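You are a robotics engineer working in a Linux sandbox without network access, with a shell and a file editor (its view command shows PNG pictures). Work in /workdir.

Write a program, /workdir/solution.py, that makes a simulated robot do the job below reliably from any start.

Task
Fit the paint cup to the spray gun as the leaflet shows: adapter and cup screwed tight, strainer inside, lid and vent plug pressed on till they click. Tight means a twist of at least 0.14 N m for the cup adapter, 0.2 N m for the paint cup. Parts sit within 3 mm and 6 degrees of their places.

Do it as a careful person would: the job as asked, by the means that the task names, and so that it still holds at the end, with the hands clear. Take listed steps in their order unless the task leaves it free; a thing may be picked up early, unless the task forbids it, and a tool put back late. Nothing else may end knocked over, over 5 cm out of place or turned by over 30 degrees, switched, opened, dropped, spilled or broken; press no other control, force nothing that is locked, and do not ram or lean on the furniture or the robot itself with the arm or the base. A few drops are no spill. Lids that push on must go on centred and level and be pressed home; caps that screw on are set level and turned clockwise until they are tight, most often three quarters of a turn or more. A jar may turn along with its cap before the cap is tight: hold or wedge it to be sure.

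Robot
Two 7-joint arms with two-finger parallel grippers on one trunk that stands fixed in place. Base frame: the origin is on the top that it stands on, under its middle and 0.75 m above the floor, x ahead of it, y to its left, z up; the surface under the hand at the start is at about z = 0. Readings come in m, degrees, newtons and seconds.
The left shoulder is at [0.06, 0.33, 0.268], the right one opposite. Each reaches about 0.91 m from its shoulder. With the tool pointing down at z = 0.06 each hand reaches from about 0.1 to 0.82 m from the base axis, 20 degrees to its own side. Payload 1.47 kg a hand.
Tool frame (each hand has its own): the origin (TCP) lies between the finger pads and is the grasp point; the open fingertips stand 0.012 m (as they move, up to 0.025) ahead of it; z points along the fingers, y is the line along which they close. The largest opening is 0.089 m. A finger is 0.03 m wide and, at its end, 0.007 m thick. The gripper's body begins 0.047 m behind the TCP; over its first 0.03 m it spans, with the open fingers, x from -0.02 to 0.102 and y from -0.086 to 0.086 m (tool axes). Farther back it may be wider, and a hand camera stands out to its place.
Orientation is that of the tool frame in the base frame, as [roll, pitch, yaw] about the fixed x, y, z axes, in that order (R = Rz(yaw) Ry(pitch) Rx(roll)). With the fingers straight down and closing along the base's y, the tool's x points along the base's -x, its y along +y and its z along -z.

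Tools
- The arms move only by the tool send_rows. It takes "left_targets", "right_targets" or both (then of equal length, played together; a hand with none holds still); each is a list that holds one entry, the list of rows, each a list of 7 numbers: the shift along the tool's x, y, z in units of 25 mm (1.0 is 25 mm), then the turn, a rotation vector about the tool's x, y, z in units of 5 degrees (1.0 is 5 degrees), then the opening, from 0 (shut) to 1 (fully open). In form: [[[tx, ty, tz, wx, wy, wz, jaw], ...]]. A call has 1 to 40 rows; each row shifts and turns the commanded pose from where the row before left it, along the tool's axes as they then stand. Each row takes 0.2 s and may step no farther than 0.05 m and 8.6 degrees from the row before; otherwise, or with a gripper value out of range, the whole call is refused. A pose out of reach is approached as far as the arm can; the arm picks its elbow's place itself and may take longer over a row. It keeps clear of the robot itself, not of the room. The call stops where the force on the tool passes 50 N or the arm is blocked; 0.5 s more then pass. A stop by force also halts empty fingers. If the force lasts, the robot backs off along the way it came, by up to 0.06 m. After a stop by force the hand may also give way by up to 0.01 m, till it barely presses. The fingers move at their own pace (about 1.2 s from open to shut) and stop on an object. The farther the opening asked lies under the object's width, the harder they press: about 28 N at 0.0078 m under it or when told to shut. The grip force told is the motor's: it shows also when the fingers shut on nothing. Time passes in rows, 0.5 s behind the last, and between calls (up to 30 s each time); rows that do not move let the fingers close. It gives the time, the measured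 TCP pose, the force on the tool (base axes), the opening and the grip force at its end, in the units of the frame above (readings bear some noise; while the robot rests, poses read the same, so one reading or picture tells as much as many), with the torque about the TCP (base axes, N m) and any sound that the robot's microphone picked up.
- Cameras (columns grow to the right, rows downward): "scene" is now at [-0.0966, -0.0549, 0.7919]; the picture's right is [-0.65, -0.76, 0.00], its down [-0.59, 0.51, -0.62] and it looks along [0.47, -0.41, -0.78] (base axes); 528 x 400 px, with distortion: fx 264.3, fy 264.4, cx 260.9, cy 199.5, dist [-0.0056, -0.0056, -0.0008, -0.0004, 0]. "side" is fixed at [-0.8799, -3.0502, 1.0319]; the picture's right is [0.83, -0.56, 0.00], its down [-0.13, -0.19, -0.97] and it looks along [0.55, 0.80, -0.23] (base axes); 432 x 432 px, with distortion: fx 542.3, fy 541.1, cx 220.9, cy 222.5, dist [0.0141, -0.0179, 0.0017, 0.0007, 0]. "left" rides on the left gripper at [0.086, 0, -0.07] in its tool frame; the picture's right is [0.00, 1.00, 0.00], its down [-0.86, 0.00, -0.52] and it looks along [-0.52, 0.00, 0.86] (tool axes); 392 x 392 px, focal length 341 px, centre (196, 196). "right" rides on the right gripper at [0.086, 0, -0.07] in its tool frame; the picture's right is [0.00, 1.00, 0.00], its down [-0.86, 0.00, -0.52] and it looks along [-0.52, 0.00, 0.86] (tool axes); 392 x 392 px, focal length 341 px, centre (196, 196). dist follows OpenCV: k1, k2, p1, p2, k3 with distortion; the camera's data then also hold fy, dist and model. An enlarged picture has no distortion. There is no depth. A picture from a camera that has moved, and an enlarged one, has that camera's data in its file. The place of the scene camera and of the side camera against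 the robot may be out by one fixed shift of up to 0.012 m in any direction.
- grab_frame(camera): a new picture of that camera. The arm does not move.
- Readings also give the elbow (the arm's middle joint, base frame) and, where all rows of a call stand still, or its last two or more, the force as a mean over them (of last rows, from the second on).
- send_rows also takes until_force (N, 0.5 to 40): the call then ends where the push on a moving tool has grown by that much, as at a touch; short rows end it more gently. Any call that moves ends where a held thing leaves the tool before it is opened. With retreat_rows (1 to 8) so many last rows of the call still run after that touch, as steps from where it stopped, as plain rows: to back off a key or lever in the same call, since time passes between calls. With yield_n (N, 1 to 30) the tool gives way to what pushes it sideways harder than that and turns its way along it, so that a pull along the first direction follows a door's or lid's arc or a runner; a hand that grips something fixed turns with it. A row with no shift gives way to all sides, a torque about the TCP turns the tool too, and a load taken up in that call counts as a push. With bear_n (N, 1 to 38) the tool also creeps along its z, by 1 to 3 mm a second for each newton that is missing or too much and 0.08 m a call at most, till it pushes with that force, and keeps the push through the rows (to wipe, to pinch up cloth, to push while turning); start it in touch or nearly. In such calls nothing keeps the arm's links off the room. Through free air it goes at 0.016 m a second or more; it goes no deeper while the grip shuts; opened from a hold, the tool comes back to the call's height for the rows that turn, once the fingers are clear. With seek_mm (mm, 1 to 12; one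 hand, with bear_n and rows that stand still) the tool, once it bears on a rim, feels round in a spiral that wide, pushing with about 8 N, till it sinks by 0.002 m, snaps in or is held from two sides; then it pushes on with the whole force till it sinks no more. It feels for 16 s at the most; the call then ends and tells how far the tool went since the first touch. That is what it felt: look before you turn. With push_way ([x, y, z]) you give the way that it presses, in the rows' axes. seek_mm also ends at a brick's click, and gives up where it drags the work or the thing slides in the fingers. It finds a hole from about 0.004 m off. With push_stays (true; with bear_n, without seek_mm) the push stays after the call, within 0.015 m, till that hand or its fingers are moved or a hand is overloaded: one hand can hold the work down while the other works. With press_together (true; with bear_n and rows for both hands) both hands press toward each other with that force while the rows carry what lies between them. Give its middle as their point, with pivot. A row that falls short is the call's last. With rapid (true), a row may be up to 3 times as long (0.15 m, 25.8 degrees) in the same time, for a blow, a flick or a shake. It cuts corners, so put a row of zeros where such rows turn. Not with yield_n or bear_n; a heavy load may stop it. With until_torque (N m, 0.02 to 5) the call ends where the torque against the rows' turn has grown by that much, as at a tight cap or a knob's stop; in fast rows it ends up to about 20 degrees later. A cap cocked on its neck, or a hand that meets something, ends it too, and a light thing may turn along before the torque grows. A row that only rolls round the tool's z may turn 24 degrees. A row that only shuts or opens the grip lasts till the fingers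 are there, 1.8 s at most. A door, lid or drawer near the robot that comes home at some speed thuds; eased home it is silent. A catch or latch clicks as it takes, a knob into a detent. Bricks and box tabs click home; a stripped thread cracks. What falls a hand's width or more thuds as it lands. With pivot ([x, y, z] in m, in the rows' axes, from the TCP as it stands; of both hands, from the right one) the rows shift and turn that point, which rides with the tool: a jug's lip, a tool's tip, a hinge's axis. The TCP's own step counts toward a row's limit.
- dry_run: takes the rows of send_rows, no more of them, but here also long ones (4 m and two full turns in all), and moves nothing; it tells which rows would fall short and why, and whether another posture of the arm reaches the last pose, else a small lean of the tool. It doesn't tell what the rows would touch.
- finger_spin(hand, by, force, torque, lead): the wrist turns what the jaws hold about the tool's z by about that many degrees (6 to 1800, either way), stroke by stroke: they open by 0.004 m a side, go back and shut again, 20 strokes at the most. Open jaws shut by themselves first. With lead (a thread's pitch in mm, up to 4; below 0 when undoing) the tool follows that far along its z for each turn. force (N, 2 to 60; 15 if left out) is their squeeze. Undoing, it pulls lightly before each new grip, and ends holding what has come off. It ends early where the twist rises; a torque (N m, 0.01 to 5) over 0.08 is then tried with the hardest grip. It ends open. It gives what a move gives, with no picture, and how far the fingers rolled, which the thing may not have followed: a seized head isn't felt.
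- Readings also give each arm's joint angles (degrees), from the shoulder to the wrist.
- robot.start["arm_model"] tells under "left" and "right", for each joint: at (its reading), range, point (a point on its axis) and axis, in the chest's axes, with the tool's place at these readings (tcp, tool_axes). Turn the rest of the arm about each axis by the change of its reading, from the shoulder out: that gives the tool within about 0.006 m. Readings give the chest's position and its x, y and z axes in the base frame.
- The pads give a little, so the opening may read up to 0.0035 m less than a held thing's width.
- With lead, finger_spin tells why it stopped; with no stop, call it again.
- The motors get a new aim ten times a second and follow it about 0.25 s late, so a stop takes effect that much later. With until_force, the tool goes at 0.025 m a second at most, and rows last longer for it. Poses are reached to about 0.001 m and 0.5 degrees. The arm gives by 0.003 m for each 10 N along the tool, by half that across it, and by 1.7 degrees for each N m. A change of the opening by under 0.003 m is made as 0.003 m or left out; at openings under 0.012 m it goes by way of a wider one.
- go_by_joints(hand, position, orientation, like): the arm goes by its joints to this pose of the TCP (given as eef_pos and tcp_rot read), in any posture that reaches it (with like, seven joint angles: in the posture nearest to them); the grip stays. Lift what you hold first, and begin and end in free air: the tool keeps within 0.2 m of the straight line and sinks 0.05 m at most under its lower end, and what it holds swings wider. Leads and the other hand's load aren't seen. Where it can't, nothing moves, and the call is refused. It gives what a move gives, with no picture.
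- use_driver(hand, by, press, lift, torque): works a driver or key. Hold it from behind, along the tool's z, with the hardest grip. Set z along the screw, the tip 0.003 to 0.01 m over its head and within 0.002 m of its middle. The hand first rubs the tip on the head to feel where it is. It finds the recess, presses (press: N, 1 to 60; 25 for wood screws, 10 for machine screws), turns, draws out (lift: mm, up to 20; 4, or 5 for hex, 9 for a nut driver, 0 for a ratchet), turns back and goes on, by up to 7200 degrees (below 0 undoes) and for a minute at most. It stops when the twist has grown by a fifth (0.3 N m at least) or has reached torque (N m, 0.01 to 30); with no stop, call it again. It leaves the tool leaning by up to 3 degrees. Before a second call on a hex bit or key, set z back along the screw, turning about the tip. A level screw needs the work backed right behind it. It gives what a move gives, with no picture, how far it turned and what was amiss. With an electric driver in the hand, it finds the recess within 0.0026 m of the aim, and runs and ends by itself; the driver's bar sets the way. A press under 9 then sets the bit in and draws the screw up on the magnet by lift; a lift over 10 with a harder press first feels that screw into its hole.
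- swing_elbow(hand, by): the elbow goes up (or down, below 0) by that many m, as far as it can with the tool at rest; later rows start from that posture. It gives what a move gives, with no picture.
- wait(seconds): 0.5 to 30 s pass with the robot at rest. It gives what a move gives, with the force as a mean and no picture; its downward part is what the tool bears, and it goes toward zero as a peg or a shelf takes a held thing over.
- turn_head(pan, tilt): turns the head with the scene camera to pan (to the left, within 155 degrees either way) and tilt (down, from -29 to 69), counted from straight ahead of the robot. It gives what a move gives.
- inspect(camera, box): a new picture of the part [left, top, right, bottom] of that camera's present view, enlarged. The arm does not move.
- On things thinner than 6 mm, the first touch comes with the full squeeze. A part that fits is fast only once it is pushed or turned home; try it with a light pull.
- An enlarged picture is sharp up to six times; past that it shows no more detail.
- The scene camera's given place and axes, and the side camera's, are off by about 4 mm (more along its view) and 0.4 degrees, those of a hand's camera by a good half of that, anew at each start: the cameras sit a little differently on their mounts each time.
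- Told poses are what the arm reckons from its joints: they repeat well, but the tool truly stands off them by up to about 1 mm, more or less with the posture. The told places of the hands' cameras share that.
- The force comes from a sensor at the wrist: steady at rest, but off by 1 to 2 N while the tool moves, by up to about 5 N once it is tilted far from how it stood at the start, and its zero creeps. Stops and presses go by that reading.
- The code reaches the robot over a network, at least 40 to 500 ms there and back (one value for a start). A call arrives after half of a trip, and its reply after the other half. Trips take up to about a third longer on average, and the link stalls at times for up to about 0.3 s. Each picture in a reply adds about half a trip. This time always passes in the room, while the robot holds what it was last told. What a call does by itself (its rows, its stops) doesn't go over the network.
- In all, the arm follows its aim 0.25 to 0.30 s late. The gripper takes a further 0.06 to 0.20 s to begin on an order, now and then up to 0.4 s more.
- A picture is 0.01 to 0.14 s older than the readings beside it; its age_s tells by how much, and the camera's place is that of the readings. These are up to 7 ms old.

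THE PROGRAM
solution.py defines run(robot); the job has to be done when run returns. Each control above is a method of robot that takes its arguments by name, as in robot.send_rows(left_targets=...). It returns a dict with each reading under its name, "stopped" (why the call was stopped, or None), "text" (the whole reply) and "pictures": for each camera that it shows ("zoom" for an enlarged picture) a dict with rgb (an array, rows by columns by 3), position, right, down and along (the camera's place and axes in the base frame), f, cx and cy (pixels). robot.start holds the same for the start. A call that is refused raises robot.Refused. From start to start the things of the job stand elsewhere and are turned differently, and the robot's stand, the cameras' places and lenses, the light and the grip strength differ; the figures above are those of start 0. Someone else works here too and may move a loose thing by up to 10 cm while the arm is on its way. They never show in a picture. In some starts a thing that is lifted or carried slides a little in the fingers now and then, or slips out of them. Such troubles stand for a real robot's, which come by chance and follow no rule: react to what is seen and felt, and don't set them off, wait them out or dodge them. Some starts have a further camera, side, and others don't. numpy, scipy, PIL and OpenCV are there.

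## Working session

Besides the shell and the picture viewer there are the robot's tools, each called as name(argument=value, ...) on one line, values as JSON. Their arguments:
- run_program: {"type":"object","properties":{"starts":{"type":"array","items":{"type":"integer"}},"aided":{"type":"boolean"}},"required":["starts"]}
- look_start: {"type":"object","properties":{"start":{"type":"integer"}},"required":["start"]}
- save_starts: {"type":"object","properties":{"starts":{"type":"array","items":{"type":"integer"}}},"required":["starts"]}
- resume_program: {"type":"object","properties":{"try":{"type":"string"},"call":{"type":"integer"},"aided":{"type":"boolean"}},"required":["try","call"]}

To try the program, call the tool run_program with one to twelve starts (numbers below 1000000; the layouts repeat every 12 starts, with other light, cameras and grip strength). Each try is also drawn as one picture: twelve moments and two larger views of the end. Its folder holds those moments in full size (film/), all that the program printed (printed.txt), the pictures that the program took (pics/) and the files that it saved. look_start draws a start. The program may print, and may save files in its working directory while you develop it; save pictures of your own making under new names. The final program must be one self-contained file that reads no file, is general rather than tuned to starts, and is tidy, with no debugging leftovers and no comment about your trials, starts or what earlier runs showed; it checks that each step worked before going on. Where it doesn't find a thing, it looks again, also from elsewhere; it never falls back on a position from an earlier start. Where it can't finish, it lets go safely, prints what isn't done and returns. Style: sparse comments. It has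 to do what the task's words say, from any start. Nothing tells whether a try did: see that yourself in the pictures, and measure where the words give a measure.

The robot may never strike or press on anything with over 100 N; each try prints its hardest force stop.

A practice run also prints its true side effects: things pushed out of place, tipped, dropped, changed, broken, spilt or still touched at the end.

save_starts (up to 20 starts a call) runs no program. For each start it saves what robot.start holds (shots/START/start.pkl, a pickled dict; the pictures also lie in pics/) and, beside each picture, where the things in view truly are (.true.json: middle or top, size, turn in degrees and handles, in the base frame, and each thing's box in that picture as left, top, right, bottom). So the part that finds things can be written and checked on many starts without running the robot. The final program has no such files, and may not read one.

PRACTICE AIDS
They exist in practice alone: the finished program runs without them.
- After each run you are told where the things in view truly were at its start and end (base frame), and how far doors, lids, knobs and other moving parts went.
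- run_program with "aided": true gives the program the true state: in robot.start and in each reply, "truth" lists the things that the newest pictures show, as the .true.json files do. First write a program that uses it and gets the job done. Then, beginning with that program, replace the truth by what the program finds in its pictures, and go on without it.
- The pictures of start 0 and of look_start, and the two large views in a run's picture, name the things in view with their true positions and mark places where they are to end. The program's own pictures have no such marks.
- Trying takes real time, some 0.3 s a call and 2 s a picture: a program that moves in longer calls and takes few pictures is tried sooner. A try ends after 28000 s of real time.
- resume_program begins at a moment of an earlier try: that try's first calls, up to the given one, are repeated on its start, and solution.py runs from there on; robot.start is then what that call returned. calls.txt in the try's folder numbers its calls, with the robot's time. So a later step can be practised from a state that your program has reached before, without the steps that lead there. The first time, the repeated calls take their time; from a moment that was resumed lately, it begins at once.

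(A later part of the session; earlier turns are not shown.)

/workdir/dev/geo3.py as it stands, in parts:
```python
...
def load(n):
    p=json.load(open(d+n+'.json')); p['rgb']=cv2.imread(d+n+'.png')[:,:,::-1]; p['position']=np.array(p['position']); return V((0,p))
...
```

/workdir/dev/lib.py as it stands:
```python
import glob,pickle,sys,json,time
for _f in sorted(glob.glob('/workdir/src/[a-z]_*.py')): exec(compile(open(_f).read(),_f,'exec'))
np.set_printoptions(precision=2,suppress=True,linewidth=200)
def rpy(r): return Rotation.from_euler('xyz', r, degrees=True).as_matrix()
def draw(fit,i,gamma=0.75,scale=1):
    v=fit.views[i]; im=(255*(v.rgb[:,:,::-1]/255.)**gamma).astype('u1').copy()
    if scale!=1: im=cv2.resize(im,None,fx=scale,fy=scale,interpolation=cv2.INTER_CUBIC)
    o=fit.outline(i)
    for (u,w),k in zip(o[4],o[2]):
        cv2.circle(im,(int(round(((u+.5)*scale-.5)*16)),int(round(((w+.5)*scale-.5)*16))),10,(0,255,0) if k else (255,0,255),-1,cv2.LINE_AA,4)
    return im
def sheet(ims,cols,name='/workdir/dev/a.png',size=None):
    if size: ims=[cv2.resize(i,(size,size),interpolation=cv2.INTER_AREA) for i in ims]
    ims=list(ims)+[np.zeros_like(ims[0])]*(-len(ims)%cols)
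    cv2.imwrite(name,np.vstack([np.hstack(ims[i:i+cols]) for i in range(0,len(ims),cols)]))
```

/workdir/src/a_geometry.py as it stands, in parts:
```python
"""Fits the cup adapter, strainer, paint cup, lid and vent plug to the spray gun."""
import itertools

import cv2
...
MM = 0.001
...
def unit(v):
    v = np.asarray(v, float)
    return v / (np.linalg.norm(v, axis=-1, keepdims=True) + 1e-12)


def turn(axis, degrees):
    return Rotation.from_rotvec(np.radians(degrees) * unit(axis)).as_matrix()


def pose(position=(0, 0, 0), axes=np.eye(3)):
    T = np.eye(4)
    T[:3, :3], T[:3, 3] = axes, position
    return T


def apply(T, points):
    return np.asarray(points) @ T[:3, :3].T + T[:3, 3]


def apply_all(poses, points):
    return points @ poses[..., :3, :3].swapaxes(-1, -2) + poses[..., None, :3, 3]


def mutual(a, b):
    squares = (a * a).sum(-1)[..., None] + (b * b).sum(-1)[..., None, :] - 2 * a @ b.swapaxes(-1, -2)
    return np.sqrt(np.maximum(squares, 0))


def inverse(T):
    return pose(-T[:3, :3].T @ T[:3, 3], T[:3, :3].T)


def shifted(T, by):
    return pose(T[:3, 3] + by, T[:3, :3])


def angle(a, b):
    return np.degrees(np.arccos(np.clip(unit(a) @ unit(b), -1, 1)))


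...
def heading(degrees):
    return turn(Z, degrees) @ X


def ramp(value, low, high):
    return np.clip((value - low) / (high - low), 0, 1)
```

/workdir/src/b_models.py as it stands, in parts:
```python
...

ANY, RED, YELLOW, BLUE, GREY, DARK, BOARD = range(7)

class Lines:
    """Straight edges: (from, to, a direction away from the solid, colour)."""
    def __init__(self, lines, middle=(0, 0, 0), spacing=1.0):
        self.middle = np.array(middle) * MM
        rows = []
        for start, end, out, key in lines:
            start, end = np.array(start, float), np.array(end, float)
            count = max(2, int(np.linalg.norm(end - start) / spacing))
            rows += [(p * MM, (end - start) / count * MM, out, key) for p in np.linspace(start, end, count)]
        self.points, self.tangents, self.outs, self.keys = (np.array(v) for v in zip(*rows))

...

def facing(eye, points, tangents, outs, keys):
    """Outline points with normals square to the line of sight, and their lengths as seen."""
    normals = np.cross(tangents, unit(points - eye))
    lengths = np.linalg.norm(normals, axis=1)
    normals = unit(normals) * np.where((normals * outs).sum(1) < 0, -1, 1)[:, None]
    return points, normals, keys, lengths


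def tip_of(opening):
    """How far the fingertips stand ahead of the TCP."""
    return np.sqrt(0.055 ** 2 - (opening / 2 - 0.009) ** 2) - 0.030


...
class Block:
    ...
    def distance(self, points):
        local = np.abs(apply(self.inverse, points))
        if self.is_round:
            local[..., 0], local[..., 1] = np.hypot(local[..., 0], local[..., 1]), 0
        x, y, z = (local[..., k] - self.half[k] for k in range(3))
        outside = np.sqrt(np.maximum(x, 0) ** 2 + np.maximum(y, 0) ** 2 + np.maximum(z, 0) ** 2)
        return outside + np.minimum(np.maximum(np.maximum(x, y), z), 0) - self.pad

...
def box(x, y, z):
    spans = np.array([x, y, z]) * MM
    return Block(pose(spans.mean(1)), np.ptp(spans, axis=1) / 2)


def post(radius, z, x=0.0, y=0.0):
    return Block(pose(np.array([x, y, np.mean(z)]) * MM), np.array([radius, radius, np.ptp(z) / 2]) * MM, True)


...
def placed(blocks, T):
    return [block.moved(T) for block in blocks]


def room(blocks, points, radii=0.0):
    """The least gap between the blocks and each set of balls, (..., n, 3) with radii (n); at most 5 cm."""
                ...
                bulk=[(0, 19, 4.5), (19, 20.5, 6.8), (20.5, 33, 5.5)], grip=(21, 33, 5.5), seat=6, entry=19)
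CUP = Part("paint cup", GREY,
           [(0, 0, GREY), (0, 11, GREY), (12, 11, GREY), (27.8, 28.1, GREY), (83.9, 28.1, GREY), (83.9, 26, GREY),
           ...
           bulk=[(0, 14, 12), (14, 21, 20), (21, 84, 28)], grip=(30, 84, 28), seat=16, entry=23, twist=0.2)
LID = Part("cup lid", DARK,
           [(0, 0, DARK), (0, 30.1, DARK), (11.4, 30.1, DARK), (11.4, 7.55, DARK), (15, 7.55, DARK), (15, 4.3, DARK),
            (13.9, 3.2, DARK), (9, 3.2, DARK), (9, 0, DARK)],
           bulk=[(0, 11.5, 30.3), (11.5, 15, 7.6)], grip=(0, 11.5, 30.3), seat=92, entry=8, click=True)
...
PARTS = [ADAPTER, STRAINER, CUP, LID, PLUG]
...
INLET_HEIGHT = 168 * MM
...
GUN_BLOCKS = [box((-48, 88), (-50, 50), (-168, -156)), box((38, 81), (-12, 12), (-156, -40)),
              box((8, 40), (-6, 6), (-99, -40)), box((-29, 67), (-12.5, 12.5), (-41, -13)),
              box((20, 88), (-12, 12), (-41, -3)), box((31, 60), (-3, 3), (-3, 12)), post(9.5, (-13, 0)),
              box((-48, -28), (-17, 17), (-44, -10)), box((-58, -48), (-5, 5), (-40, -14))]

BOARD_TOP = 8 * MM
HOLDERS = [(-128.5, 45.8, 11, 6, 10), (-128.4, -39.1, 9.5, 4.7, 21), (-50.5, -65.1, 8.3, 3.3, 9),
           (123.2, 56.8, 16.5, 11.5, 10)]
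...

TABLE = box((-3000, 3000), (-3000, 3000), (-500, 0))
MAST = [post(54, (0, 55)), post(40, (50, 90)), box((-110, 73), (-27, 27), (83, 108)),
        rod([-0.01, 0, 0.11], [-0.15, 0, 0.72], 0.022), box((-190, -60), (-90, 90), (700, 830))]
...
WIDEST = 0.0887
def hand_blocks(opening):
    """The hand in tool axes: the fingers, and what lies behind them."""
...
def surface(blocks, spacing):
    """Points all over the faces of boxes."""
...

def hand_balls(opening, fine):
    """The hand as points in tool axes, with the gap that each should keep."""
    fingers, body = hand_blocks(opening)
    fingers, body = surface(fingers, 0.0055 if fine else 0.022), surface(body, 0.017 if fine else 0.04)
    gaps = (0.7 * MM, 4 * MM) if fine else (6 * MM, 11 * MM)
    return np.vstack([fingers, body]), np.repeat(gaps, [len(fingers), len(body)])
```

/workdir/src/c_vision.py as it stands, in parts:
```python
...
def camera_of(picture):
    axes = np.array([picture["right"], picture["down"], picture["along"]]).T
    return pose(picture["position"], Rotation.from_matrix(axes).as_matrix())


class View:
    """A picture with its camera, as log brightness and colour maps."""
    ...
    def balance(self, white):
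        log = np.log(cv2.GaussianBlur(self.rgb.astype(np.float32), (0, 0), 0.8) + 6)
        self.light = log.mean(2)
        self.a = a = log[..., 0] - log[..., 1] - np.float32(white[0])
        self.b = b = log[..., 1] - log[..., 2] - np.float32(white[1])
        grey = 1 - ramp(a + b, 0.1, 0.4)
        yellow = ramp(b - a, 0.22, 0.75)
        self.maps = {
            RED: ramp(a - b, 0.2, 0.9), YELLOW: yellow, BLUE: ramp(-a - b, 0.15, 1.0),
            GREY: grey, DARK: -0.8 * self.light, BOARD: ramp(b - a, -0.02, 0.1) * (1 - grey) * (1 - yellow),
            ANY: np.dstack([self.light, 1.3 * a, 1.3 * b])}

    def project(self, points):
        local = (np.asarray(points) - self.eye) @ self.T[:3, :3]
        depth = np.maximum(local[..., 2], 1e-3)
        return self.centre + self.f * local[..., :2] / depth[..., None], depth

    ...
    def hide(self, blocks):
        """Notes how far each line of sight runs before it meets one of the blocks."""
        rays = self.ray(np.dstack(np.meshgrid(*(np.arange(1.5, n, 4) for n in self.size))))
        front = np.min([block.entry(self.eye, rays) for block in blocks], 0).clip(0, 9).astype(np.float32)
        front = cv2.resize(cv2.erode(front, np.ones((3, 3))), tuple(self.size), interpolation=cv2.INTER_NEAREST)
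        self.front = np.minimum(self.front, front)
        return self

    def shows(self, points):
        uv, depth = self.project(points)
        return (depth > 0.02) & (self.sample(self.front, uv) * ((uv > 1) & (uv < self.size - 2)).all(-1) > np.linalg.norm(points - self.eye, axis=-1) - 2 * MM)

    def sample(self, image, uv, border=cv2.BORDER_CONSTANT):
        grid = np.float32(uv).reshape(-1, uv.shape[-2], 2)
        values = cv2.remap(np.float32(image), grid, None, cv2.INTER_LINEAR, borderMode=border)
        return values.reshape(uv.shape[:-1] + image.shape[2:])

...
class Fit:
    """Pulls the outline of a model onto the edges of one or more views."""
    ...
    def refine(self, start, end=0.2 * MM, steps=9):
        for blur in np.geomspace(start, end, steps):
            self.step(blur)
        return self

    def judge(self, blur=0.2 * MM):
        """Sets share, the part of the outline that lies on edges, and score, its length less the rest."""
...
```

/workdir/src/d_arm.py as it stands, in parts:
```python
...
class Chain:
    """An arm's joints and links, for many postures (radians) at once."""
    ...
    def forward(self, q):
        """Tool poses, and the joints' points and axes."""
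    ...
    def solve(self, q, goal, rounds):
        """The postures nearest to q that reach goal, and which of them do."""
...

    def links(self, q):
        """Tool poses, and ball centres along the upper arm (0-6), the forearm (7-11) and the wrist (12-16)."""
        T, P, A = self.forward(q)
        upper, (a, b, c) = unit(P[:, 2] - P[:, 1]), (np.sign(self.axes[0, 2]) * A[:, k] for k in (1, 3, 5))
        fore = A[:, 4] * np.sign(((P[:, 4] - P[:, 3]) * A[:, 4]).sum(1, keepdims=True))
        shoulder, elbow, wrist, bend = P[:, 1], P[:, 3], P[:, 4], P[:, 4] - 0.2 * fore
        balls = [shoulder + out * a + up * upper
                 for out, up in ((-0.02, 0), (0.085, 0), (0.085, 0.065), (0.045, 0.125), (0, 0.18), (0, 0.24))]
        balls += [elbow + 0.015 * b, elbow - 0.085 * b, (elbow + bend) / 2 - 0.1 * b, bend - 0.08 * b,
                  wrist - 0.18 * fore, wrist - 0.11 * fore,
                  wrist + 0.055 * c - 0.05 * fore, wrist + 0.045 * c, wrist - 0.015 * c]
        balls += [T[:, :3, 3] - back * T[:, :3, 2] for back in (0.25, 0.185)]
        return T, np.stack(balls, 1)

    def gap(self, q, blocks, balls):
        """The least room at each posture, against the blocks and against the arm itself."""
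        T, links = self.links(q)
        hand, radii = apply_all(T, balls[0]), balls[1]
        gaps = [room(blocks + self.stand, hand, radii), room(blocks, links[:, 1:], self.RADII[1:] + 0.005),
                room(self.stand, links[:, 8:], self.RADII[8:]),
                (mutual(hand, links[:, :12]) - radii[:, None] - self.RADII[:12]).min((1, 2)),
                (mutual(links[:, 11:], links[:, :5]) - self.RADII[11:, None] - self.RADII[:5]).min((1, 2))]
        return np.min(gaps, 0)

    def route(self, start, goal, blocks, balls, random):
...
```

```bash
cd /workdir; python - <<'E'
s=open('src/b_models.py').read()
i=s.index("def hand_balls(")
s=s[:i]+'''def hand_balls(opening, fine, load=np.zeros((0, 3))):
    """The hand and its load as points in tool axes, with the gap that each should keep."""
    fingers, body = hand_blocks(opening)
    fingers, body = surface(fingers, 0.0055 if fine else 0.022), surface(body, 0.017 if fine else 0.04)
    gaps = np.array([0.7, 4, 2] if fine else [6, 11, 8]) * MM
    return np.vstack([fingers, body, load]), np.repeat(gaps, [len(fingers), len(body), len(load)])


'''
open('src/b_models.py','w').write(s)
s=open('src/a_geometry.py').read()
s=s.replace("import itertools\n","import collections\nimport itertools\n")
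open('src/a_geometry.py','w').write(s)
E
cat > src/f_plan.py <<'E'
# ---------------------------------------------------------------- planning

Visit = collections.namedtuple("Visit", "cost arm T far q")
Grasp = collections.namedtuple("Grasp", "cost lean hold gape pick put")
RANDOM = np.random.default_rng(1)


def hand_room(blocks, poses, balls):
    return room(blocks, apply_all(poses, balls[0]), balls[1])


def tightness(gap):
    return np.where(gap > 0.3 * MM, 1.2 * (1 - ramp(gap, 0, 3 * MM)) ** 2 + 0.3 * (1 - ramp(gap, 0, 0.012)), np.inf)


def postures(arm, T, blocks, balls):
    """Free postures for a tool pose with their costs, the best first."""
    chain = arm.chain
    seeds = RANDOM.uniform([-2.6, -1.2, -2, 0.5, -2, -0.5, -3], [2.6, 1.2, 2, 3, 2, 2.5, 3], (40, 7))
    seeds[:8] = arm.q + RANDOM.normal(0, 0.3, (8, 7))
    q, reached = chain.solve(seeds, T, 30)
    q = q[reached]
    if not len(q):
        return []
    slack = np.minimum(q - chain.limits[:, 0], chain.limits[:, 1] - q)
    gap = chain.gap(q, blocks, balls)
    cost = (0.25 * np.linalg.norm((q - arm.q) * chain.LEVERS, axis=1) + ((1 - ramp(slack, 0, 0.45)) ** 2).sum(1)
            + 0.8 * (1 - ramp(gap, 0, 0.04)) + 1 - ramp(chain.agility(q), 0.02, 0.09)
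            + 0.6 * (1 - ramp(chain.forward(q)[1][:, 3, 2], 0.25, 0.5)))
    return [(cost[k], q[k]) for k in np.argsort(cost) if gap[k] > 2 * MM]


def plan_visit(arm, T, ways, blocks, gape, load=np.zeros((0, 3)), least=0.06, rolls=(0,)):
    """How to come straight to a tool pose from free space along one of the ways, or None."""
    blocks, lengths = blocks + arm.chain.stand, np.arange(0, 0.25, 0.01)
    bare, laden, coarse = hand_balls(gape, True), hand_balls(gape, True, load), hand_balls(gape, False, load)
    rolled = np.array([T @ pose(axes=turn(Z, roll)) for roll in rolls])
    if hand_room(blocks, rolled, bare).min() < 0.3 * MM:
        return None
    options = postures(arm, T, blocks[:-3], NOTHING)[:4]
    for way in ways if options else []:
        path = np.array([shifted(T, way * length) for length in lengths])
        roomy = np.flatnonzero((hand_room(blocks, path, coarse) > 0.012) & (lengths > least - MM))
        if not len(roomy):
            continue
        path = path[:roomy[0] + 1]
        gap = min(hand_room(blocks, path[2:3], bare).min(), hand_room(blocks, path[3:], laden).min())
        if gap < MM or hand_room(blocks, path[1], bare) < 0.3 * MM:
            continue
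        for cost, q in options:
            along, reached = arm.chain.solve([q] * (len(path) + len(rolls)), np.vstack([rolled, path]), 14)
            own = arm.chain.gap(along, [], coarse, stand=False).min()
            if reached.all() and own > 0 and arm.chain.gap(along, blocks[:-3], NOTHING).min() > 0:
                cost += 0.5 * float(tightness(gap)) + 0.8 * (1 - ramp(own, 0, 0.03)) + lengths[roomy[0]]
                return Visit(cost, arm, T, path[-1], along[-1])
    return None


def holds(part, lean):
    """Costs and poses, in tool axes, of a part between the pads with its top leaning towards the camera."""
    tip, axes, length = tip_of(part.width), turn(Y, 180 - lean), np.ptp(part.grip)
    pitch, heights = max(2 * MM, length / 9), np.linspace(*part.grip, 13)
    across, deep = (np.arange(0, end + length / 2, pitch) for end in (0.016, 0.022))
    places = np.array([(x, 0, tip - depth) for x in np.union1d(across, -across)
                       for depth in np.union1d(deep, -deep) + 0.5 * MM])
    places -= axes[:, 2] * part.grip.mean()
    if lean == 0:
        places = places[np.abs(places[:, 0]) < 0.1 * MM]
    line = places[:, None] + heights[:, None] * axes[:, 2]
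    inside = np.minimum(0.016 - np.abs(line[..., 0]), np.minimum(tip - line[..., 2], line[..., 2] - tip + 0.039))
    firm = ramp(inside, 0, 4 * MM + part.width / 12).mean(1) * length / min(length, 0.025)
    cost = 2.5 * (1 - ramp(firm, 0, 0.85)) ** 2 + 0.1 * (1 - ramp(inside.max(1), 0, 0.012))
    cost += 3 * np.linalg.norm(places + axes[:, 2] * part.shape.middle[2] - (tip - 0.012) * Z, axis=1)
    poses = np.array([pose(place, axes) for place in places])
    usable = (firm > 0.28) & (room(hand_blocks(part.width)[1], apply_all(poses, part.skin)) > 5 * MM)
    return cost[usable], poses[usable]


def about_axis(P, degrees):
    """A part's pose turned about its own axis, counted from where its y is level."""
    axis = P[:3, 2]
    y = unit(np.cross(Z, axis)) if abs(axis[2]) < 0.9999 else Y - axis * axis[1]
    return pose(P[:3, 3], np.array([np.cross(y, axis), y, axis]).T @ turn(Z, degrees))


def plan_put(arm, part, hold, goals, blocks, gape, least):
    """The best visit that brings a held part to one of the goals, turned any way about its axis."""
    poses = np.array([about_axis(goal, a) @ inverse(hold) for goal in goals for a in range(0, 360, 15)])
    poses = poses[poses[:, 2, 2] < 0.3]
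    if not len(poses):
        return None
    cost = tightness(np.minimum(*(hand_room(blocks + arm.chain.stand, poses, hand_balls(width, True))
                                  for width in (gape, part.width))))
    cost += 0.5 * (1 - ramp(hand_room(blocks, poses, hand_balls(gape, False)), -0.01, 0.03))
    best = None
    for k in np.argsort(cost + RANDOM.uniform(0, 0.05, len(cost))):
        if cost[k] + 0.45 >= (best.cost if best else np.inf):
            break
        visit = plan_visit(arm, poses[k], [Z], blocks, gape, apply(hold, part.skin), least)
        if visit and (not best or visit.cost + cost[k] < best.cost):
            best = visit._replace(cost=visit.cost + cost[k])
    return best


def plan_grasp(arms, part, P, goals, blocks, leans, is_seated, penalty):
    """The cheapest way to take a part lying at P to one of the goals. blocks gives each arm's obstacles."""
    options, best, puts = [], None, {}
    for lean, lean_cost in leans.items():
        cost, poses = holds(part, lean)
        if not len(poses):
            continue
        tools, balls = np.linalg.inv(poses), hand_balls(part.width + 0.01, True)
        at_goal = np.max([hand_room(blocks[arms[0]], about_axis(goals[0], a) @ tools, balls)
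                          for a in range(0, 360, 90)], 0)
        cost = cost + tightness(at_goal)
        keep = np.argsort(cost)[:min(30, np.isfinite(cost).sum())]
        for spin in range(0, 360, 15) if len(keep) else []:
            tilt = angle((about_axis(P, spin) @ tools[0])[:3, 2], -Z)
            for arm in arms if tilt < 100 else []:
                extra = lean_cost + 0.5 * (tilt / 60) ** 2 + penalty(arm, lean, spin)
                options.append((extra + cost[keep[0]], arm, lean, spin, extra + cost[keep], poses[keep]))
    for floor, arm, lean, spin, cost, poses in sorted(options, key=lambda option: option[0]):
        if best and floor + 1.6 > best.cost:
            break
        if puts.get((arm, lean), True) is None:
            continue
        near, tools = blocks[arm] + arm.chain.stand, about_axis(P, spin) @ np.linalg.inv(poses)
        shut = hand_room(near, tools, hand_balls(part.width, True))
        if shut.max() < 0.3 * MM:
            continue
        gapes = np.minimum(part.width + np.array([0.014, 0.007]), WIDEST)
        costs = np.array([cost + extra + tightness(np.minimum(shut, hand_room(near, tools, hand_balls(gape, True))))
                          for gape, extra in zip(gapes, (0, 0.3))])
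        wide, k = np.unravel_index(costs.argmin(), costs.shape)
        if costs[wide, k] + 1.1 >= (best.cost if best else np.inf):
            continue
        back = -tools[k][:3, 2]
        ways = [Z] if is_seated or not 0.3 < back[2] < 0.99 else [unit(back + Z), Z, back]
        pick = plan_visit(arm, tools[k], ways, blocks[arm], gapes[wide], apply(poses[k], part.skin))
        if not pick:
            continue
        if (arm, lean) not in puts:
            puts[arm, lean] = plan_put(arm, part, poses[k], goals, blocks[arm], part.width + 0.01, 0.06)
        put = puts[arm, lean]
        if put and (not best or costs[wide, k] + pick.cost + put.cost < best.cost):
            best = Grasp(costs[wide, k] + pick.cost + put.cost, (lean, spin), poses[k], gapes[wide], pick, put)
    return best


E
python - <<'E'
s=open('/workdir/src/d_arm.py').read()
s=s.replace('''    def links(self, q):''','''    def agility(self, q):
        """How far each posture is from a singular one."""
        T, points, axes = self.forward(q)
        J = np.concatenate([np.cross(axes, T[:, None, :3, 3] - points), 0.25 * axes], 2)
        return np.linalg.svd(J, compute_uv=False)[:, -1]

    def links(self, q):''')
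s=s.replace('''    def gap(self, q, blocks, balls):
        """The least room at each posture, against the blocks and against the arm itself."""
        T, links = self.links(q)
        hand, radii = apply_all(T, balls[0]), balls[1]
        gaps = [room(blocks + self.stand, hand, radii), room(blocks, links[:, 1:], self.RADII[1:] + 0.005),
                room(self.stand, links[:, 8:], self.RADII[8:]),
                (mutual(hand, links[:, :12]) - radii[:, None] - self.RADII[:12]).min((1, 2)),
                (mutual(links[:, 11:], links[:, :5]) - self.RADII[11:, None] - self.RADII[:5]).min((1, 2))]
        return np.min(gaps, 0)
''','''    def gap(self, q, blocks, balls, with_hand=True):
        """The least room at each posture: against the arm itself, and the blocks against its links or hand too."""
        T, links = self.links(q)
        hand, radii = apply_all(T, balls[0]), balls[1]
        gaps = [room(blocks, links[:, 1:], self.RADII[1:] + 0.005), room(self.stand, links[:, 8:], self.RADII[8:]),
                (mutual(hand, links[:, :12]) - radii[:, None] - self.RADII[:12]).min((1, 2)),
                (mutual(links[:, 11:], links[:, :5]) - self.RADII[11:, None] - self.RADII[:5]).min((1, 2))]
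        return np.min(gaps + ([room(blocks + self.stand, hand, radii)] if with_hand else []), 0)
''')
open('/workdir/src/d_arm.py','w').write(s)
s=open('/workdir/src/f_plan.py').read()
s=s.replace("gap = chain.gap(q, blocks, balls)\n","gap = chain.gap(q, blocks, balls, with_hand=False)\n")
s=s.replace('''    blocks, lengths = blocks + arm.chain.stand, np.arange(0, 0.25, 0.01)''','''    near, lengths = blocks + arm.chain.stand, np.arange(0, 0.25, 0.01)''')
a=s.index("    if hand_room(blocks, rolled"); b=s.index("def holds(")
s=s[:a]+'''    if hand_room(near, rolled, bare).min() < 0.3 * MM:
        return None
    options = postures(arm, T, blocks, coarse)[:4]
    for way in ways if options else []:
        path = np.array([shifted(T, way * length) for length in lengths])
        roomy = np.flatnonzero((hand_room(near, path, coarse) > 0.012) & (lengths > least - MM))
        if not len(roomy):
            continue
        path = path[:roomy[0] + 1]
        gap = min(hand_room(near, path[2], bare), hand_room(near, path[3:], laden).min())
        if gap < MM or hand_room(near, path[1], bare) < 0.3 * MM:
            continue
        for cost, q in options:
            along, reached = arm.chain.solve([q] * (len(rolls) + len(path)), np.vstack([rolled, path]), 14)
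            own = arm.chain.gap(along, blocks, coarse, with_hand=False).min()
            if reached.all() and own > 0:
                cost += 0.5 * float(tightness(gap)) + 0.8 * (1 - ramp(own, 0, 0.03)) + lengths[roomy[0]]
                return Visit(cost, arm, T, path[-1], along[-1])
    return None


'''+s[b:]
open('/workdir/src/f_plan.py','w').write(s)
E
python - <<'E'
import pickle
d=pickle.load(open('/workdir/runs/004_start4/out.pkl','rb'))
print(type(d),len(d))
for r in d:
    print(type(r), list(r)[:30] if isinstance(r,dict) else [type(a) for a in r])
E
cat runs/004_start4/solution.py; cat dev/t5.py dev/t8.py
```

```text
<class 'list'> 4
<class 'dict'> ['stopped', 'text', 'taken', 'truth', 'pictures']
<class 'dict'> ['stopped', 'text', 'taken', 'truth', 'pictures']
<class 'dict'> ['stopped', 'text', 'taken', 'truth', 'pictures']
<class 'dict'> ['stopped', 'text', 'taken', 'truth', 'pictures']
exec(open('/workdir/dev/base.py').read()); exec(open('/workdir/dev/kin.py').read())
np.set_printoptions(precision=3,suppress=True,linewidth=160)
def run(robot):
    log=open('log.txt','w')
    A = Arm(robot, 'right'); L = Arm(robot, 'left')
    g=[t for t in robot.start['truth'] if t['name']=='spray gun'][0]['centre']
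    r = L.move([0.35, 0.35, 0.5])
    out=[]
    A.move([A.p[0],A.p[1],0.42])
    for dy in (-0.17,0.0,0.12):
        r = A.move([g[0]+0.02, g[1]+dy, 0.42], Ry(30) @ DOWN)
        print(r['text'],file=log)
        r=robot.grab_frame(camera='right')
        out.append(r)
    r=robot.grab_frame(camera='scene'); out.append(r)
    pickle.dump(out,open('out.pkl','wb'))
exec(open('/workdir/dev/base.py').read())
np.set_printoptions(precision=2,suppress=True,linewidth=200)
def proj(p,X):
    d=np.array(X)-p['position']; z=d@p['along']
    return p['cx']+p['f']*(d@p['right'])/z, p['cy']+p['f']*(d@p['down'])/z
def f(c): 
    l=np.log(np.array(c,float)+6); return np.array([l.mean(),l[0]-l[1],l[1]-l[2]])
for i in range(12):
    o=pickle.load(open(f'runs/004_start{i}/out.pkl','rb')); th={}
    for r in o:
        for t in r['truth']: th[t['name']]=t
    p=o[1]['pictures']['right']; s=''
    def col(X,p=p,h=1):
        u,v=proj(p,X); u=int(u);v=int(v)
        return f(np.median(p['rgb'][v-h:v+h+1,u-h:u+h+1].reshape(-1,3),0)) if h<u<391-h and h<v<391-h else np.full(3,np.nan)
    b=th['spray gun board']; Rb=Rz(b['yaw']); bc=np.array(b['centre'])
    B=np.nanmedian([col(bc+Rb@[x,y,-0.007]) for x in np.arange(-.14,.15,.02) for y in np.arange(-.08,.09,.02)],0)
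    T=np.nanmedian([col(bc+Rb@[x,y,-0.015]) for x in np.arange(-.2,.2,.02) for y in (0.13,0.16)],0)
    print(i,'B',B,'T',T-B,'lid',col(np.array(th['cup lid']['centre'])+[0.015,0,0.005])-B,'cup',col(np.array(th['paint cup']['centre'])+[0,0,0.02],o[0]['pictures']['right'])-B,'plug',col(th['vent plug']['centre'])-B,'str',col(np.array(th['paint strainer']['centre'])+[0,0,0.012*(th['paint strainer']['tilt']<9)])-B,'ad',col(th['cup adapter']['centre'])-B)
exec(open('/workdir/dev/lib.py').read())
o=pickle.load(open('runs/004_start8/out.pkl','rb'))
ims=[cv2.resize(r['pictures']['right']['rgb'][:200,:,::-1],None,fx=1.3,fy=1.3) for r in o[:3]]
for r in o[:3]: print(r['pictures']['right']['position'])
s=pickle.load(open('shots/0/start.pkl','rb'))['pictures']['side']['rgb'][110:300,0:150,::-1]
s2=pickle.load(open('shots/8/start.pkl','rb'))['pictures']['side']['rgb'][:,:,::-1]
a=np.hstack(ims); b=np.zeros((380,a.shape[1],3),'u1'); b[:,:300]=cv2.resize(s,None,fx=2,fy=2,interpolation=cv2.INTER_CUBIC); b[:,300:732]=s2[:380]
b[:,740:740+528]=o[3]['pictures']['scene']['rgb'][20:,:,::-1]
cv2.imwrite('dev/a.png',np.vstack([a,b]))
for i in range(12): print(pickle.load(open(f'shots/{i}/start.pkl','rb'))['pictures']['scene']['position'],end=' ')
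```

```bash
cd /workdir; cat > dev/t11.py <<'E'
exec(open('/workdir/dev/lib.py').read())
def load(i):
    o=pickle.load(open(f'runs/004_start{i}/out.pkl','rb')); th={}
    for r in o:
        for t in r['truth']: th[t['name']]=t
    vs=[]
    for r in o[:3]:
        p=r['pictures']['right']; T=camera_of(p); v=View(p,T); f,b=hand_blocks(WIDEST); v.hide(placed(f+b[:2],T@inverse(CAMERA))); vs.append(v)
    return vs,th
if __name__=='__main__':
  ims=[]
  for i in (0,4,7,10):
    vs,th=load(i); c=np.array(th['spray gun board']['centre'])
    g=np.dstack(np.meshgrid(c[0]-np.arange(-.27,.2,.002),c[1]-np.arange(-.4,.4,.002),indexing='ij')+[np.full((235,400),0.008)]) if 0 else None
    gx,gy=np.meshgrid(c[0]-np.arange(-135,100)*.002,c[1]-np.arange(-200,200)*.002,indexing='ij'); g=np.dstack([gx,gy,0*gx+0.008])
    for v in vs:
        w=np.array([np.median(v.a),np.median(v.b)])-[.29,.24]; v.balance(w); print(i,w,np.median(v.light))
    def mos(f):
        S=np.array([v.shows(g) for v in vs]); V=np.array([v.sample(f(v),v.project(g)[0]) for v in vs])
        return (S*V).sum(0)/np.maximum(S.sum(0),1)
    rgb=np.dstack([mos(lambda v:v.rgb[...,k]) for k in (2,1,0)])
    bd=mos(lambda v:v.maps[BOARD])
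    lid=mos(lambda v:v.maps[GREY]*ramp(np.median(v.light)-v.light,.1,.35)); cup=mos(lambda v:v.maps[GREY]*ramp(v.light-np.median(v.light),.2,.5))
    ims+=[rgb.astype('u1'),(255*np.dstack([bd]*3)).astype('u1'),(255*np.dstack([cup,cup,lid])).astype('u1'),(255*np.dstack([mos(lambda v:v.maps[k]) for k in (BLUE,YELLOW,RED)])).astype('u1')]
  sheet(ims,4)
E
python dev/t11.py
```

```text
0 [-0.14 -0.05] 4.6851664
0 [-0.06 -0.01] 4.5287914
0 [-0.07 -0.01] 4.5553045
4 [-0.12 -0.05] 4.74438
4 [-0.07 -0.01] 4.638736
4 [-0.05 -0.  ] 4.721554
7 [-0.14 -0.04] 4.7853384
7 [-0.07 -0.01] 4.6627827
7 [-0.06 -0.01] 4.674734
10 [-0.16 -0.11] 4.8061757
10 [-0.03  0.03] 4.6461253
10 [-0.03  0.03] 4.659659
```

View /workdir/dev/a.png

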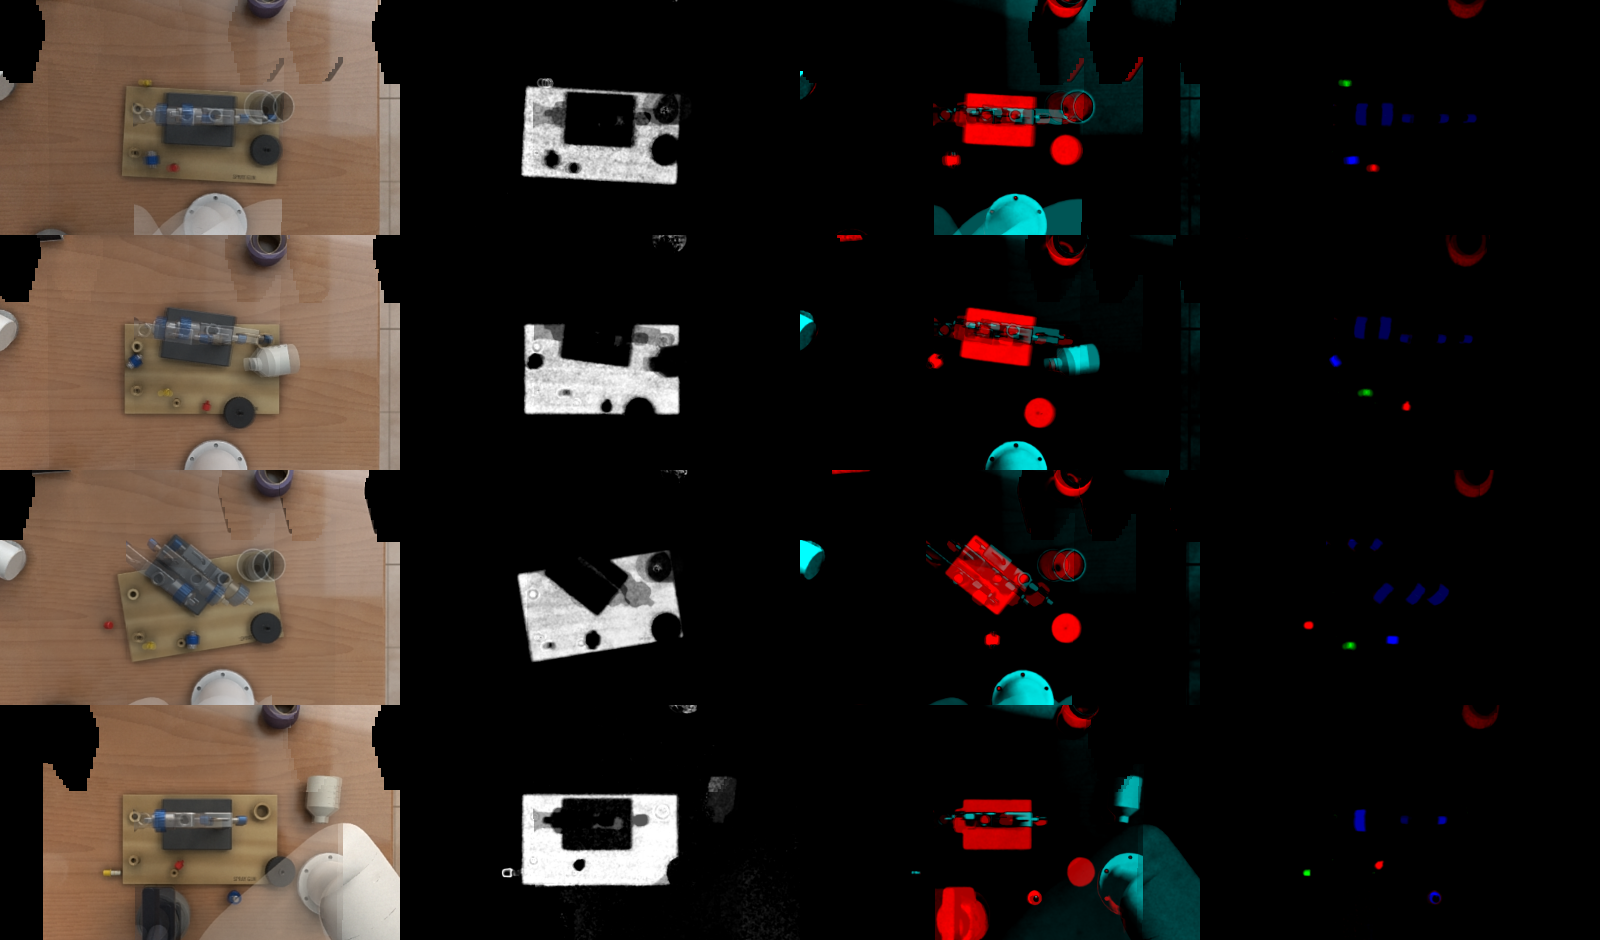

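```bash
cd /workdir; python - <<'E'
s=open('src/b_models.py').read()
s=s.replace("ANY, RED, YELLOW, BLUE, GREY, DARK, BOARD = range(7)","ANY, RED, YELLOW, BLUE, GREY, DARK, BOARD, SLATE, PALE = range(9)")
s=s.replace('''def facing(eye,''','''def loop(corners, z, key):
    """The edges round a level polygon whose corners run anticlockwise."""
    corners = np.array([(x, y, z) for x, y in corners], float)
    return [(a, b, unit(np.cross(b - a, Z)), key) for a, b in zip(corners, np.roll(corners, -1, 0))]


def rectangle(x, y):
    return [(x[0], y[0]), (x[1], y[0]), (x[1], y[1]), (x[0], y[1])]


def facing(eye,''')
s=s.replace('''            rows += [(p * MM, (end - start) / count * MM, out, key) for p in np.linspace(start, end, count)]''',
'''            run = (end - start) / count
            rows += [((start + (k + 0.5) * run) * MM, run * MM, out, key) for k in range(count)]''')
s=s.replace('''BOARD_TOP = 8 * MM''','''GUN_LINES = Lines(loop(rectangle((-47.5, 87.5), (-50, 50)), -156, GREY), (20, 0, -156), 3)

BOARD_TOP = 8 * MM''')
s=s.replace('''TABLE = box(''','''BOARD_LINES = Lines(loop(rectangle((-155, 155), (-90, 90)), 0, BOARD) + [
    line for x, y, _, bore, height in HOLDERS
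    for line in loop([(x, y) + bore * heading(a)[:2] for a in range(0, 360, 30)], height, DARK)], spacing=3)

TABLE = box(''')
open('src/b_models.py','w').write(s)
s=open('src/c_vision.py').read()
s=s.replace('''        yellow = ramp(b - a, 0.22, 0.75)
''','''        yellow = ramp(b - a, 0.22, 0.75)
        above = self.light - np.median(self.light)
''')
s=s.replace('''            ANY: np.dstack(''','''            SLATE: grey * ramp(-above, 0.1, 0.35), PALE: grey * ramp(above, 0.15, 0.45),
            ANY: np.dstack(''')
open('src/c_vision.py','w').write(s)
E
cat > src/g_find.py <<'E'
# ---------------------------------------------------------------- finding things in pictures

TABLE_TINT, BOARD_TINT = np.array([0.25, 0.24]), np.array([0.16, 0.28])
PITCH = 2.5 * MM


def grid(middle, half):
    steps = np.arange(-round(half / PITCH), round(half / PITCH) + 1) * PITCH
    return np.dstack(np.meshgrid(middle[0] + steps, middle[1] + steps, [middle[2]], indexing="ij"))


def tint(views, points):
    """The median colour that the views show at these points."""
    colours = np.vstack([view.sample(view.maps[ANY], view.project(points)[0])[view.shows(points)] for view in views])
    return np.median(colours[:, 1:], 0) / 1.3 if len(colours) > 50 else None


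def mosaic(views, key, points):
    """How much of a colour the views show, on average, at each point of a level grid."""
    shown = np.array([view.shows(points) for view in views])
    values = np.array([view.sample(view.maps[key], view.project(points)[0]) for view in views])
    return np.float32((shown * values).sum(0) / np.maximum(shown.sum(0), 1))


def matches(views, middle, half, layers, yaws=(0,), count=1):
    """The best (score, pose) for a pattern of layers (colour, block, rim), each at its block's height."""
    points, scores = grid(middle, half), 0
    for key, block, rim in layers:
        image = mosaic(views, key, points + block.T[2, 3] * Z)
        patch = grid(block.T[2, 3] * Z, np.linalg.norm(np.abs(block.T[:2, 3]) + block.half[:2]) + rim)
        stencils = [(far < 0, (far > 3 * MM) & (far < rim)) for far in (block.distance(patch @ turn(Z, yaw))
                                                                        for yaw in yaws)]
        scores += np.array([cv2.filter2D(image, -1, np.float32(a / a.sum() - b / b.sum()),
                                         borderType=cv2.BORDER_CONSTANT) for a, b in stencils]) / len(layers)
    best, which, found = scores.max(0), scores.argmax(0), []
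    for _ in range(count):
        peak = np.unravel_index(best.argmax(), best.shape)
        found.append((best[peak], pose(points[peak], turn(Z, yaws[which[peak]]))))
        best[np.linalg.norm(points - points[peak], axis=2) < 0.03 + layers[0][1].half[0]] = -1
    return found


def find_board(views, middle):
    """The board's pose, or None."""
    score, T = matches(views, middle, 0.45, [(BOARD, box((-155, 155), (-90, 90), (-1, 1)), 0.03)], range(0, 180, 4))[0]
    fits = [Fit(BOARD_LINES, views, T @ pose(axes=turn(Z, yaw)), [0.01, 0.01, 1e-4, 0.01, 0.01, 3], slack=MM)
            .refine(5 * MM, MM).judge(MM) for yaw in (0, 180)]
    best = max(fits, key=lambda fit: fit.score)
    return best.T if score > 0.3 and best.share > 0.35 else None


def find_gun(views, middle):
    """The pose of the gun's inlet, or None."""
    layers = [(SLATE, box((-47, 87), (-50, 50), (-157, -155)), 0.02), (BLUE, box((-45, -28), (-16, 16), (-20, -18)), 0.012),
              (BLUE, box((75, 87), (-6, 6), (-11, -9)), 0.012)]
    score, T = matches(views, middle * [1, 1, 0] + (BOARD_TOP + INLET_HEIGHT) * Z, 0.35, layers, range(0, 360, 4))[0]
    fit = Fit(GUN_LINES, views, T, [0.01, 0.01, 1e-4, 0.01, 0.01, 3], slack=MM).refine(4 * MM, MM).judge(MM)
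    return fit.T if score > 0.3 and fit.share > 0.3 else None


def spots(views, part, middle, half):
    """Places, the likeliest first, where the part's colour shows in about its size."""
    radius = part.width / 2 / MM
    found = matches(views, middle * [1, 1, 0] + (4 + min(radius, 25) * (part is not LID) + 10 * (part is LID)) * MM * Z, half,
                    [(part.colour, post(radius, (-1, 1)), (radius / 2 + 12) * MM)], count=4)
    return [(score, T[:3, 3]) for score, T in found if score > 0.12]


E
sed -i 's/CUP = Part("paint cup", GREY/CUP = Part("paint cup", PALE/; s/LID = Part("cup lid", DARK/LID = Part("cup lid", SLATE/' src/b_models.py
sed -i 's/return np.dstack(np.meshgrid(middle\[0\] + steps, middle\[1\] + steps, \[middle\[2\]\], indexing="ij"))/return np.dstack(np.meshgrid(middle[0] + steps, middle[1] + steps, middle[2:], indexing="ij"))/' src/g_find.py
cat > dev/t12.py <<'E'
exec(open('/workdir/dev/lib.py').read()); __name__='x'; exec(open('/workdir/dev/t11.py').read().split("\n",1)[1])
ims=[]
for i in range(12):
    vs,th=load(i); d=pickle.load(open(f'shots/{i}/start.pkl','rb')); t0=time.time()
    p=d['pictures']['scene']; v=View(p,camera_of(p))
    class R: start=d
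    arms=[Arm(R,s) for s in ('left','right')]
    v.hide(arms[0].blocks()+arms[1].blocks()+MAST[:3])
    w=tint([v],grid(np.array([.3,0,0]),.3))-TABLE_TINT; v.balance(w)
    sc,T=matches([v],np.array([.3,0,.008]),.7,[(BOARD,post(90,(-1,1)),0.2)])[0]
    c=np.array(th['spray gun board']['centre'])
    print(i,'scene',w,round(sc,2),(T[:2,3]-c[:2])*1000,end=' ')
    mid=T[:3,3]
    for v in vs: v.hide(MAST[:3]+arms[1].chain.stand)
    w=tint(vs,grid(mid,.25))-TABLE_TINT
    for v in vs: v.balance(w)
    B=find_board(vs,mid); 
    w2=tint(vs,apply(B,grid(np.zeros(3),.08)*[1.8,1,1]))
    print('board',(B[:2,3]-c[:2])*1000,round(np.degrees(np.arctan2(B[1,0],B[0,0]))-th['spray gun board']['yaw'],1),w,w2,end=' ')
    G=find_gun(vs,B[:3,3]); g=th['spray gun']
    print('gun',(apply(G,[.0155,0,0])[:2]-g['centre'][:2])*1000,round(np.degrees(np.arctan2(G[1,0],G[0,0]))-g['yaw'],1),round(time.time()-t0,1))
    for v in vs: v.hide(placed(GUN_BLOCKS,G))
    for part in PARTS:
        print('    ',part.name[-7:],[(round(float(s),2),int(np.linalg.norm(x[:2]-th[part.name]['centre'][:2])*1000)) for s,x in spots(vs,part,B[:3,3],.5)],end='')
    print()
E
python dev/t12.py
```

```text
0 scene [ 0.02 -0.  ] 0.55 [ -4.  114.5] board [-0.45 -1.29] -0.2 [0.01 0.01] [0.1  0.23] gun [ 0.41 -1.89] 0.1 1.7
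     adapter [(0.73, 0)]     trainer [(0.74, 3)]     int cup [(0.58, 333), (0.46, 525), (0.41, 308), (0.37, 289)]     cup lid [(0.95, 1), (0.48, 85), (0.42, 282), (0.39, 543)]     nt plug [(0.76, 2), (0.19, 353), (0.13, 379)]
1 scene [-0.01 -0.05] 0.64 [-4.  79.5] board [-1.35  0.52] -0.1 [-0.01 -0.02] [0.12 0.25] gun [-0.2   0.09] -0.0 1.6
     adapter [(0.71, 3), (0.24, 326)]     trainer [(0.71, 3)]     int cup [(0.71, 517), (0.5, 244), (0.48, 310), (0.34, 328)]     cup lid [(0.93, 0), (0.53, 137), (0.53, 579), (0.4, 406)]     nt plug [(0.79, 2), (0.16, 295), (0.14, 304)]
2 scene [0.04 0.04] 0.6 [ -5.5 100. ] board [1.08 1.08] -0.3 [0.06 0.04] [0.11 0.24] gun [1.3  0.97] -0.3 1.6
     adapter [(0.71, 1), (0.3, 348)]     trainer [(0.94, 3)]     int cup [(0.53, 520), (0.39, 293), (0.37, 305), (0.36, 226)]     cup lid [(0.95, 2), (0.52, 152), (0.43, 390), (0.42, 375)]     nt plug [(0.79, 0), (0.16, 289)]
3 scene [-0.02 -0.  ] 0.74 [-16.5  85.5] board [-1.92 -3.45] -0.4 [0.   0.03] [0.13 0.27] gun [-1.46 -3.74] 0.5 1.6
     adapter [(0.7, 2), (0.19, 299), (0.18, 304)]     trainer [(0.67, 6)]     int cup [(0.65, 503), (0.37, 337), (0.36, 312), (0.35, 225)]     cup lid [(0.89, 2), (0.55, 426), (0.49, 156), (0.38, 413)]     nt plug [(0.78, 6), (0.39, 380), (0.19, 377), (0.18, 319)]
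4 scene [ 0.02 -0.02] 0.71 [-12.  62.] board [ 1.96 -2.91] -0.0 [0.01 0.01] [0.13 0.27] gun [ 2.26 -3.47] 0.3 1.6
     adapter [(0.7, 3), (0.27, 336), (0.18, 384)]     trainer [(0.69, 0)]     int cup [(0.74, 530), (0.73, 23), (0.42, 302), (0.42, 410)]     cup lid [(0.96, 4), (0.58, 410), (0.47, 414), (0.42, 531)]     nt plug [(0.83, 2), (0.39, 548), (0.21, 428), (0.17, 310)]
5 scene [ 0.02 -0.  ] 0.75 [-26.5  67.5] board [-0.27 -1.19] -0.2 [0.04 0.02] [0.14 0.28] gun [-0.24 -1.91] 0.6 1.6
     adapter [(0.69, 2), (0.27, 334), (0.24, 462)]     trainer [(0.58, 7)]     int cup [(0.81, 685), (0.65, 6), (0.49, 280), (0.38, 141)]     cup lid [(0.9, 0), (0.58, 425), (0.53, 584), (0.47, 442)]     nt plug [(0.77, 2), (0.3, 397), (0.27, 436), (0.23, 414)]
6 scene [0.03 0.02] 0.64 [-23.   65.5] board [ 0.54 -3.11] -0.4 [0.04 0.04] [0.13 0.27] gun [ 0.5  -2.58] 0.3 1.6
     adapter [(0.27, 326), (0.2, 3), (0.12, 359)]     trainer [(0.87, 0)]     int cup [(0.75, 20), (0.65, 660), (0.5, 251), (0.43, 243)]     cup lid [(0.95, 2), (0.62, 403), (0.47, 416), (0.37, 549)]     nt plug [(0.75, 0), (0.28, 504), (0.19, 431), (0.18, 328)]
7 scene [0.02 0.  ] 0.7 [-38.  90.] board [-0.84 -0.51] 0.3 [0.   0.01] [0.12 0.27] gun [-1.28 -0.02] -0.4 1.6
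     adapter [(0.74, 3), (0.28, 465), (0.22, 493)]     trainer [(0.78, 4)]     int cup [(0.72, 514), (0.49, 311), (0.44, 343), (0.4, 290)]     cup lid [(0.95, 0), (0.47, 124), (0.47, 362), (0.44, 376)]     nt plug [(0.91, 4), (0.17, 421), (0.12, 419)]
8 scene [-0.09 -0.06] 0.53 [ -7.5 -77.5] board [0.33 0.79] -0.3 [0.11 0.08] [0.15 0.26] gun [0.93 0.38] -0.2 1.7
     adapter [(0.69, 1)]     trainer [(0.73, 6)]     int cup [(0.73, 652), (0.69, 14), (0.52, 293), (0.43, 628)]     cup lid [(0.92, 1), (0.41, 328), (0.27, 584), (0.12, 336)]     nt plug [(0.83, 1), (0.19, 338)]
9 scene [0.06 0.05] 0.62 [-9. 82.] board [ 1.91 -0.29] -0.2 [0.   0.01] [0.11 0.24] gun [ 2.05 -0.68] 0.0 1.7
     adapter [(0.73, 0)]     trainer [(0.64, 2)]     int cup [(0.6, 321), (0.45, 528), (0.41, 310), (0.34, 304)]     cup lid [(0.95, 1), (0.54, 103), (0.42, 306), (0.42, 559)]     nt plug [(0.78, 1), (0.17, 362), (0.15, 356)]
10 scene [-0.12 -0.04] 0.58 [-17.5 -67.5] board [1.35 1.04] -0.1 [-0.01  0.04] [0.18 0.29] gun [1.88 0.44] -0.1 1.6
     adapter [(0.42, 3)]     trainer [(0.88, 10)]     int cup [(0.75, 21), (0.63, 101), (0.41, 227), (0.32, 159)]     cup lid [(0.62, 2), (0.4, 309), (0.17, 93), (0.13, 383)]     nt plug [(0.88, 3), (0.2, 337), (0.17, 365)]
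11 scene [0.01 0.03] 0.64 [-20.   77.5] board [ 0.61 -0.27] -0.6 [0.01 0.01] [0.13 0.27] gun [ 1.38 -0.39] -0.2 1.6
     adapter [(0.76, 2), (0.3, 475), (0.26, 441), (0.15, 467)]     trainer [(0.66, 3)]     int cup [(0.65, 21), (0.61, 587), (0.5, 189), (0.43, 168)]     cup lid [(0.95, 1), (0.47, 283), (0.42, 538), (0.31, 587)]     nt plug [(0.83, 2), (0.19, 321), (0.14, 322)]
```

```bash
cd /workdir; python - <<'E'
exec(open('/workdir/dev/lib.py').read())
for t in json.load(open('shots/0/pics/000_side.true.json'))['things']:
    if 'size' in t: print(t['name'],t['centre'],t['size'],t['yaw'],t['foot_top_z'])
d=pickle.load(open('shots/0/start.pkl','rb')); c=Chain(d,'right')
for q in ([-80,-20,0,95,0,105,90],[-80,-25,0,100,0,105,90],[-70,-15,0,95,0,100,0]):
    T,B=c.links(np.radians(q)); print(T[0,:3,3],T[0,:3,2],T[0,:3,0],B[0,6],c.agility(np.radians(q)))
print(c.agility(np.radians([d['right_joint angles']])))
E
```

```text
spray gun [0.27, -0.294, 0.098] [0.146, 0.1, 0.179] -93.0 [0.008, 0.187]
paint strainer [0.34, -0.196, 0.017] [0.014, 0.014, 0.033] -16.0 [0.0, 0.033]
cup adapter [0.192, -0.206, 0.021] [0.025, 0.025, 0.033] 1.0 [0.008, 0.033]
paint cup [0.289, -0.428, 0.05] [0.056, 0.056, 0.084] -93.0 [0.008, 0.092]
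cup lid [0.211, -0.429, 0.016] [0.061, 0.061, 0.015] 168.0 [0.008, 0.023]
vent plug [0.176, -0.248, 0.02] [0.015, 0.015, 0.019] -93.0 [0.01, 0.029]
purple tape roll [0.511, -0.432, 0.023] [0.074, 0.07, 0.045] 90.0 [0.0, 0.045]
desk calendar [0.565, 0.095, 0.064] [0.23, 0.09, 0.128] 94.0 [0.0, 0.128]
webcam [0.351, 0.108, 0.044] [0.113, 0.097, 0.089] 90.0 [0.0, 0.089]
spray gun board [0.239, -0.302, 0.015] [0.31, 0.18, 0.029] -93.0 [0.0, 0.029]
spray gun leaflet [0.648, -0.25, 0.133] [0.42, 0.193, 0.265] -90.0 [0.0, 0.265]
computer mouse [0.465, 0.27, 0.019] [0.063, 0.112, 0.038] 170.0 [0.0, 0.038]
[ 0.12 -0.66  0.48] [ 0.  0. -1.] [-0.98 -0.17 -0.  ] [ 0.07 -0.28  0.56] [0.11]
[ 0.11 -0.64  0.47] [ 0.  0. -1.] [-0.98 -0.17 -0.  ] [ 0.06 -0.25  0.56] [0.11]
[ 0.19 -0.68  0.45] [ 0.  0. -1.] [ 0.34 -0.94 -0.  ] [ 0.07 -0.3   0.56] [0.1]
[0.12]
```

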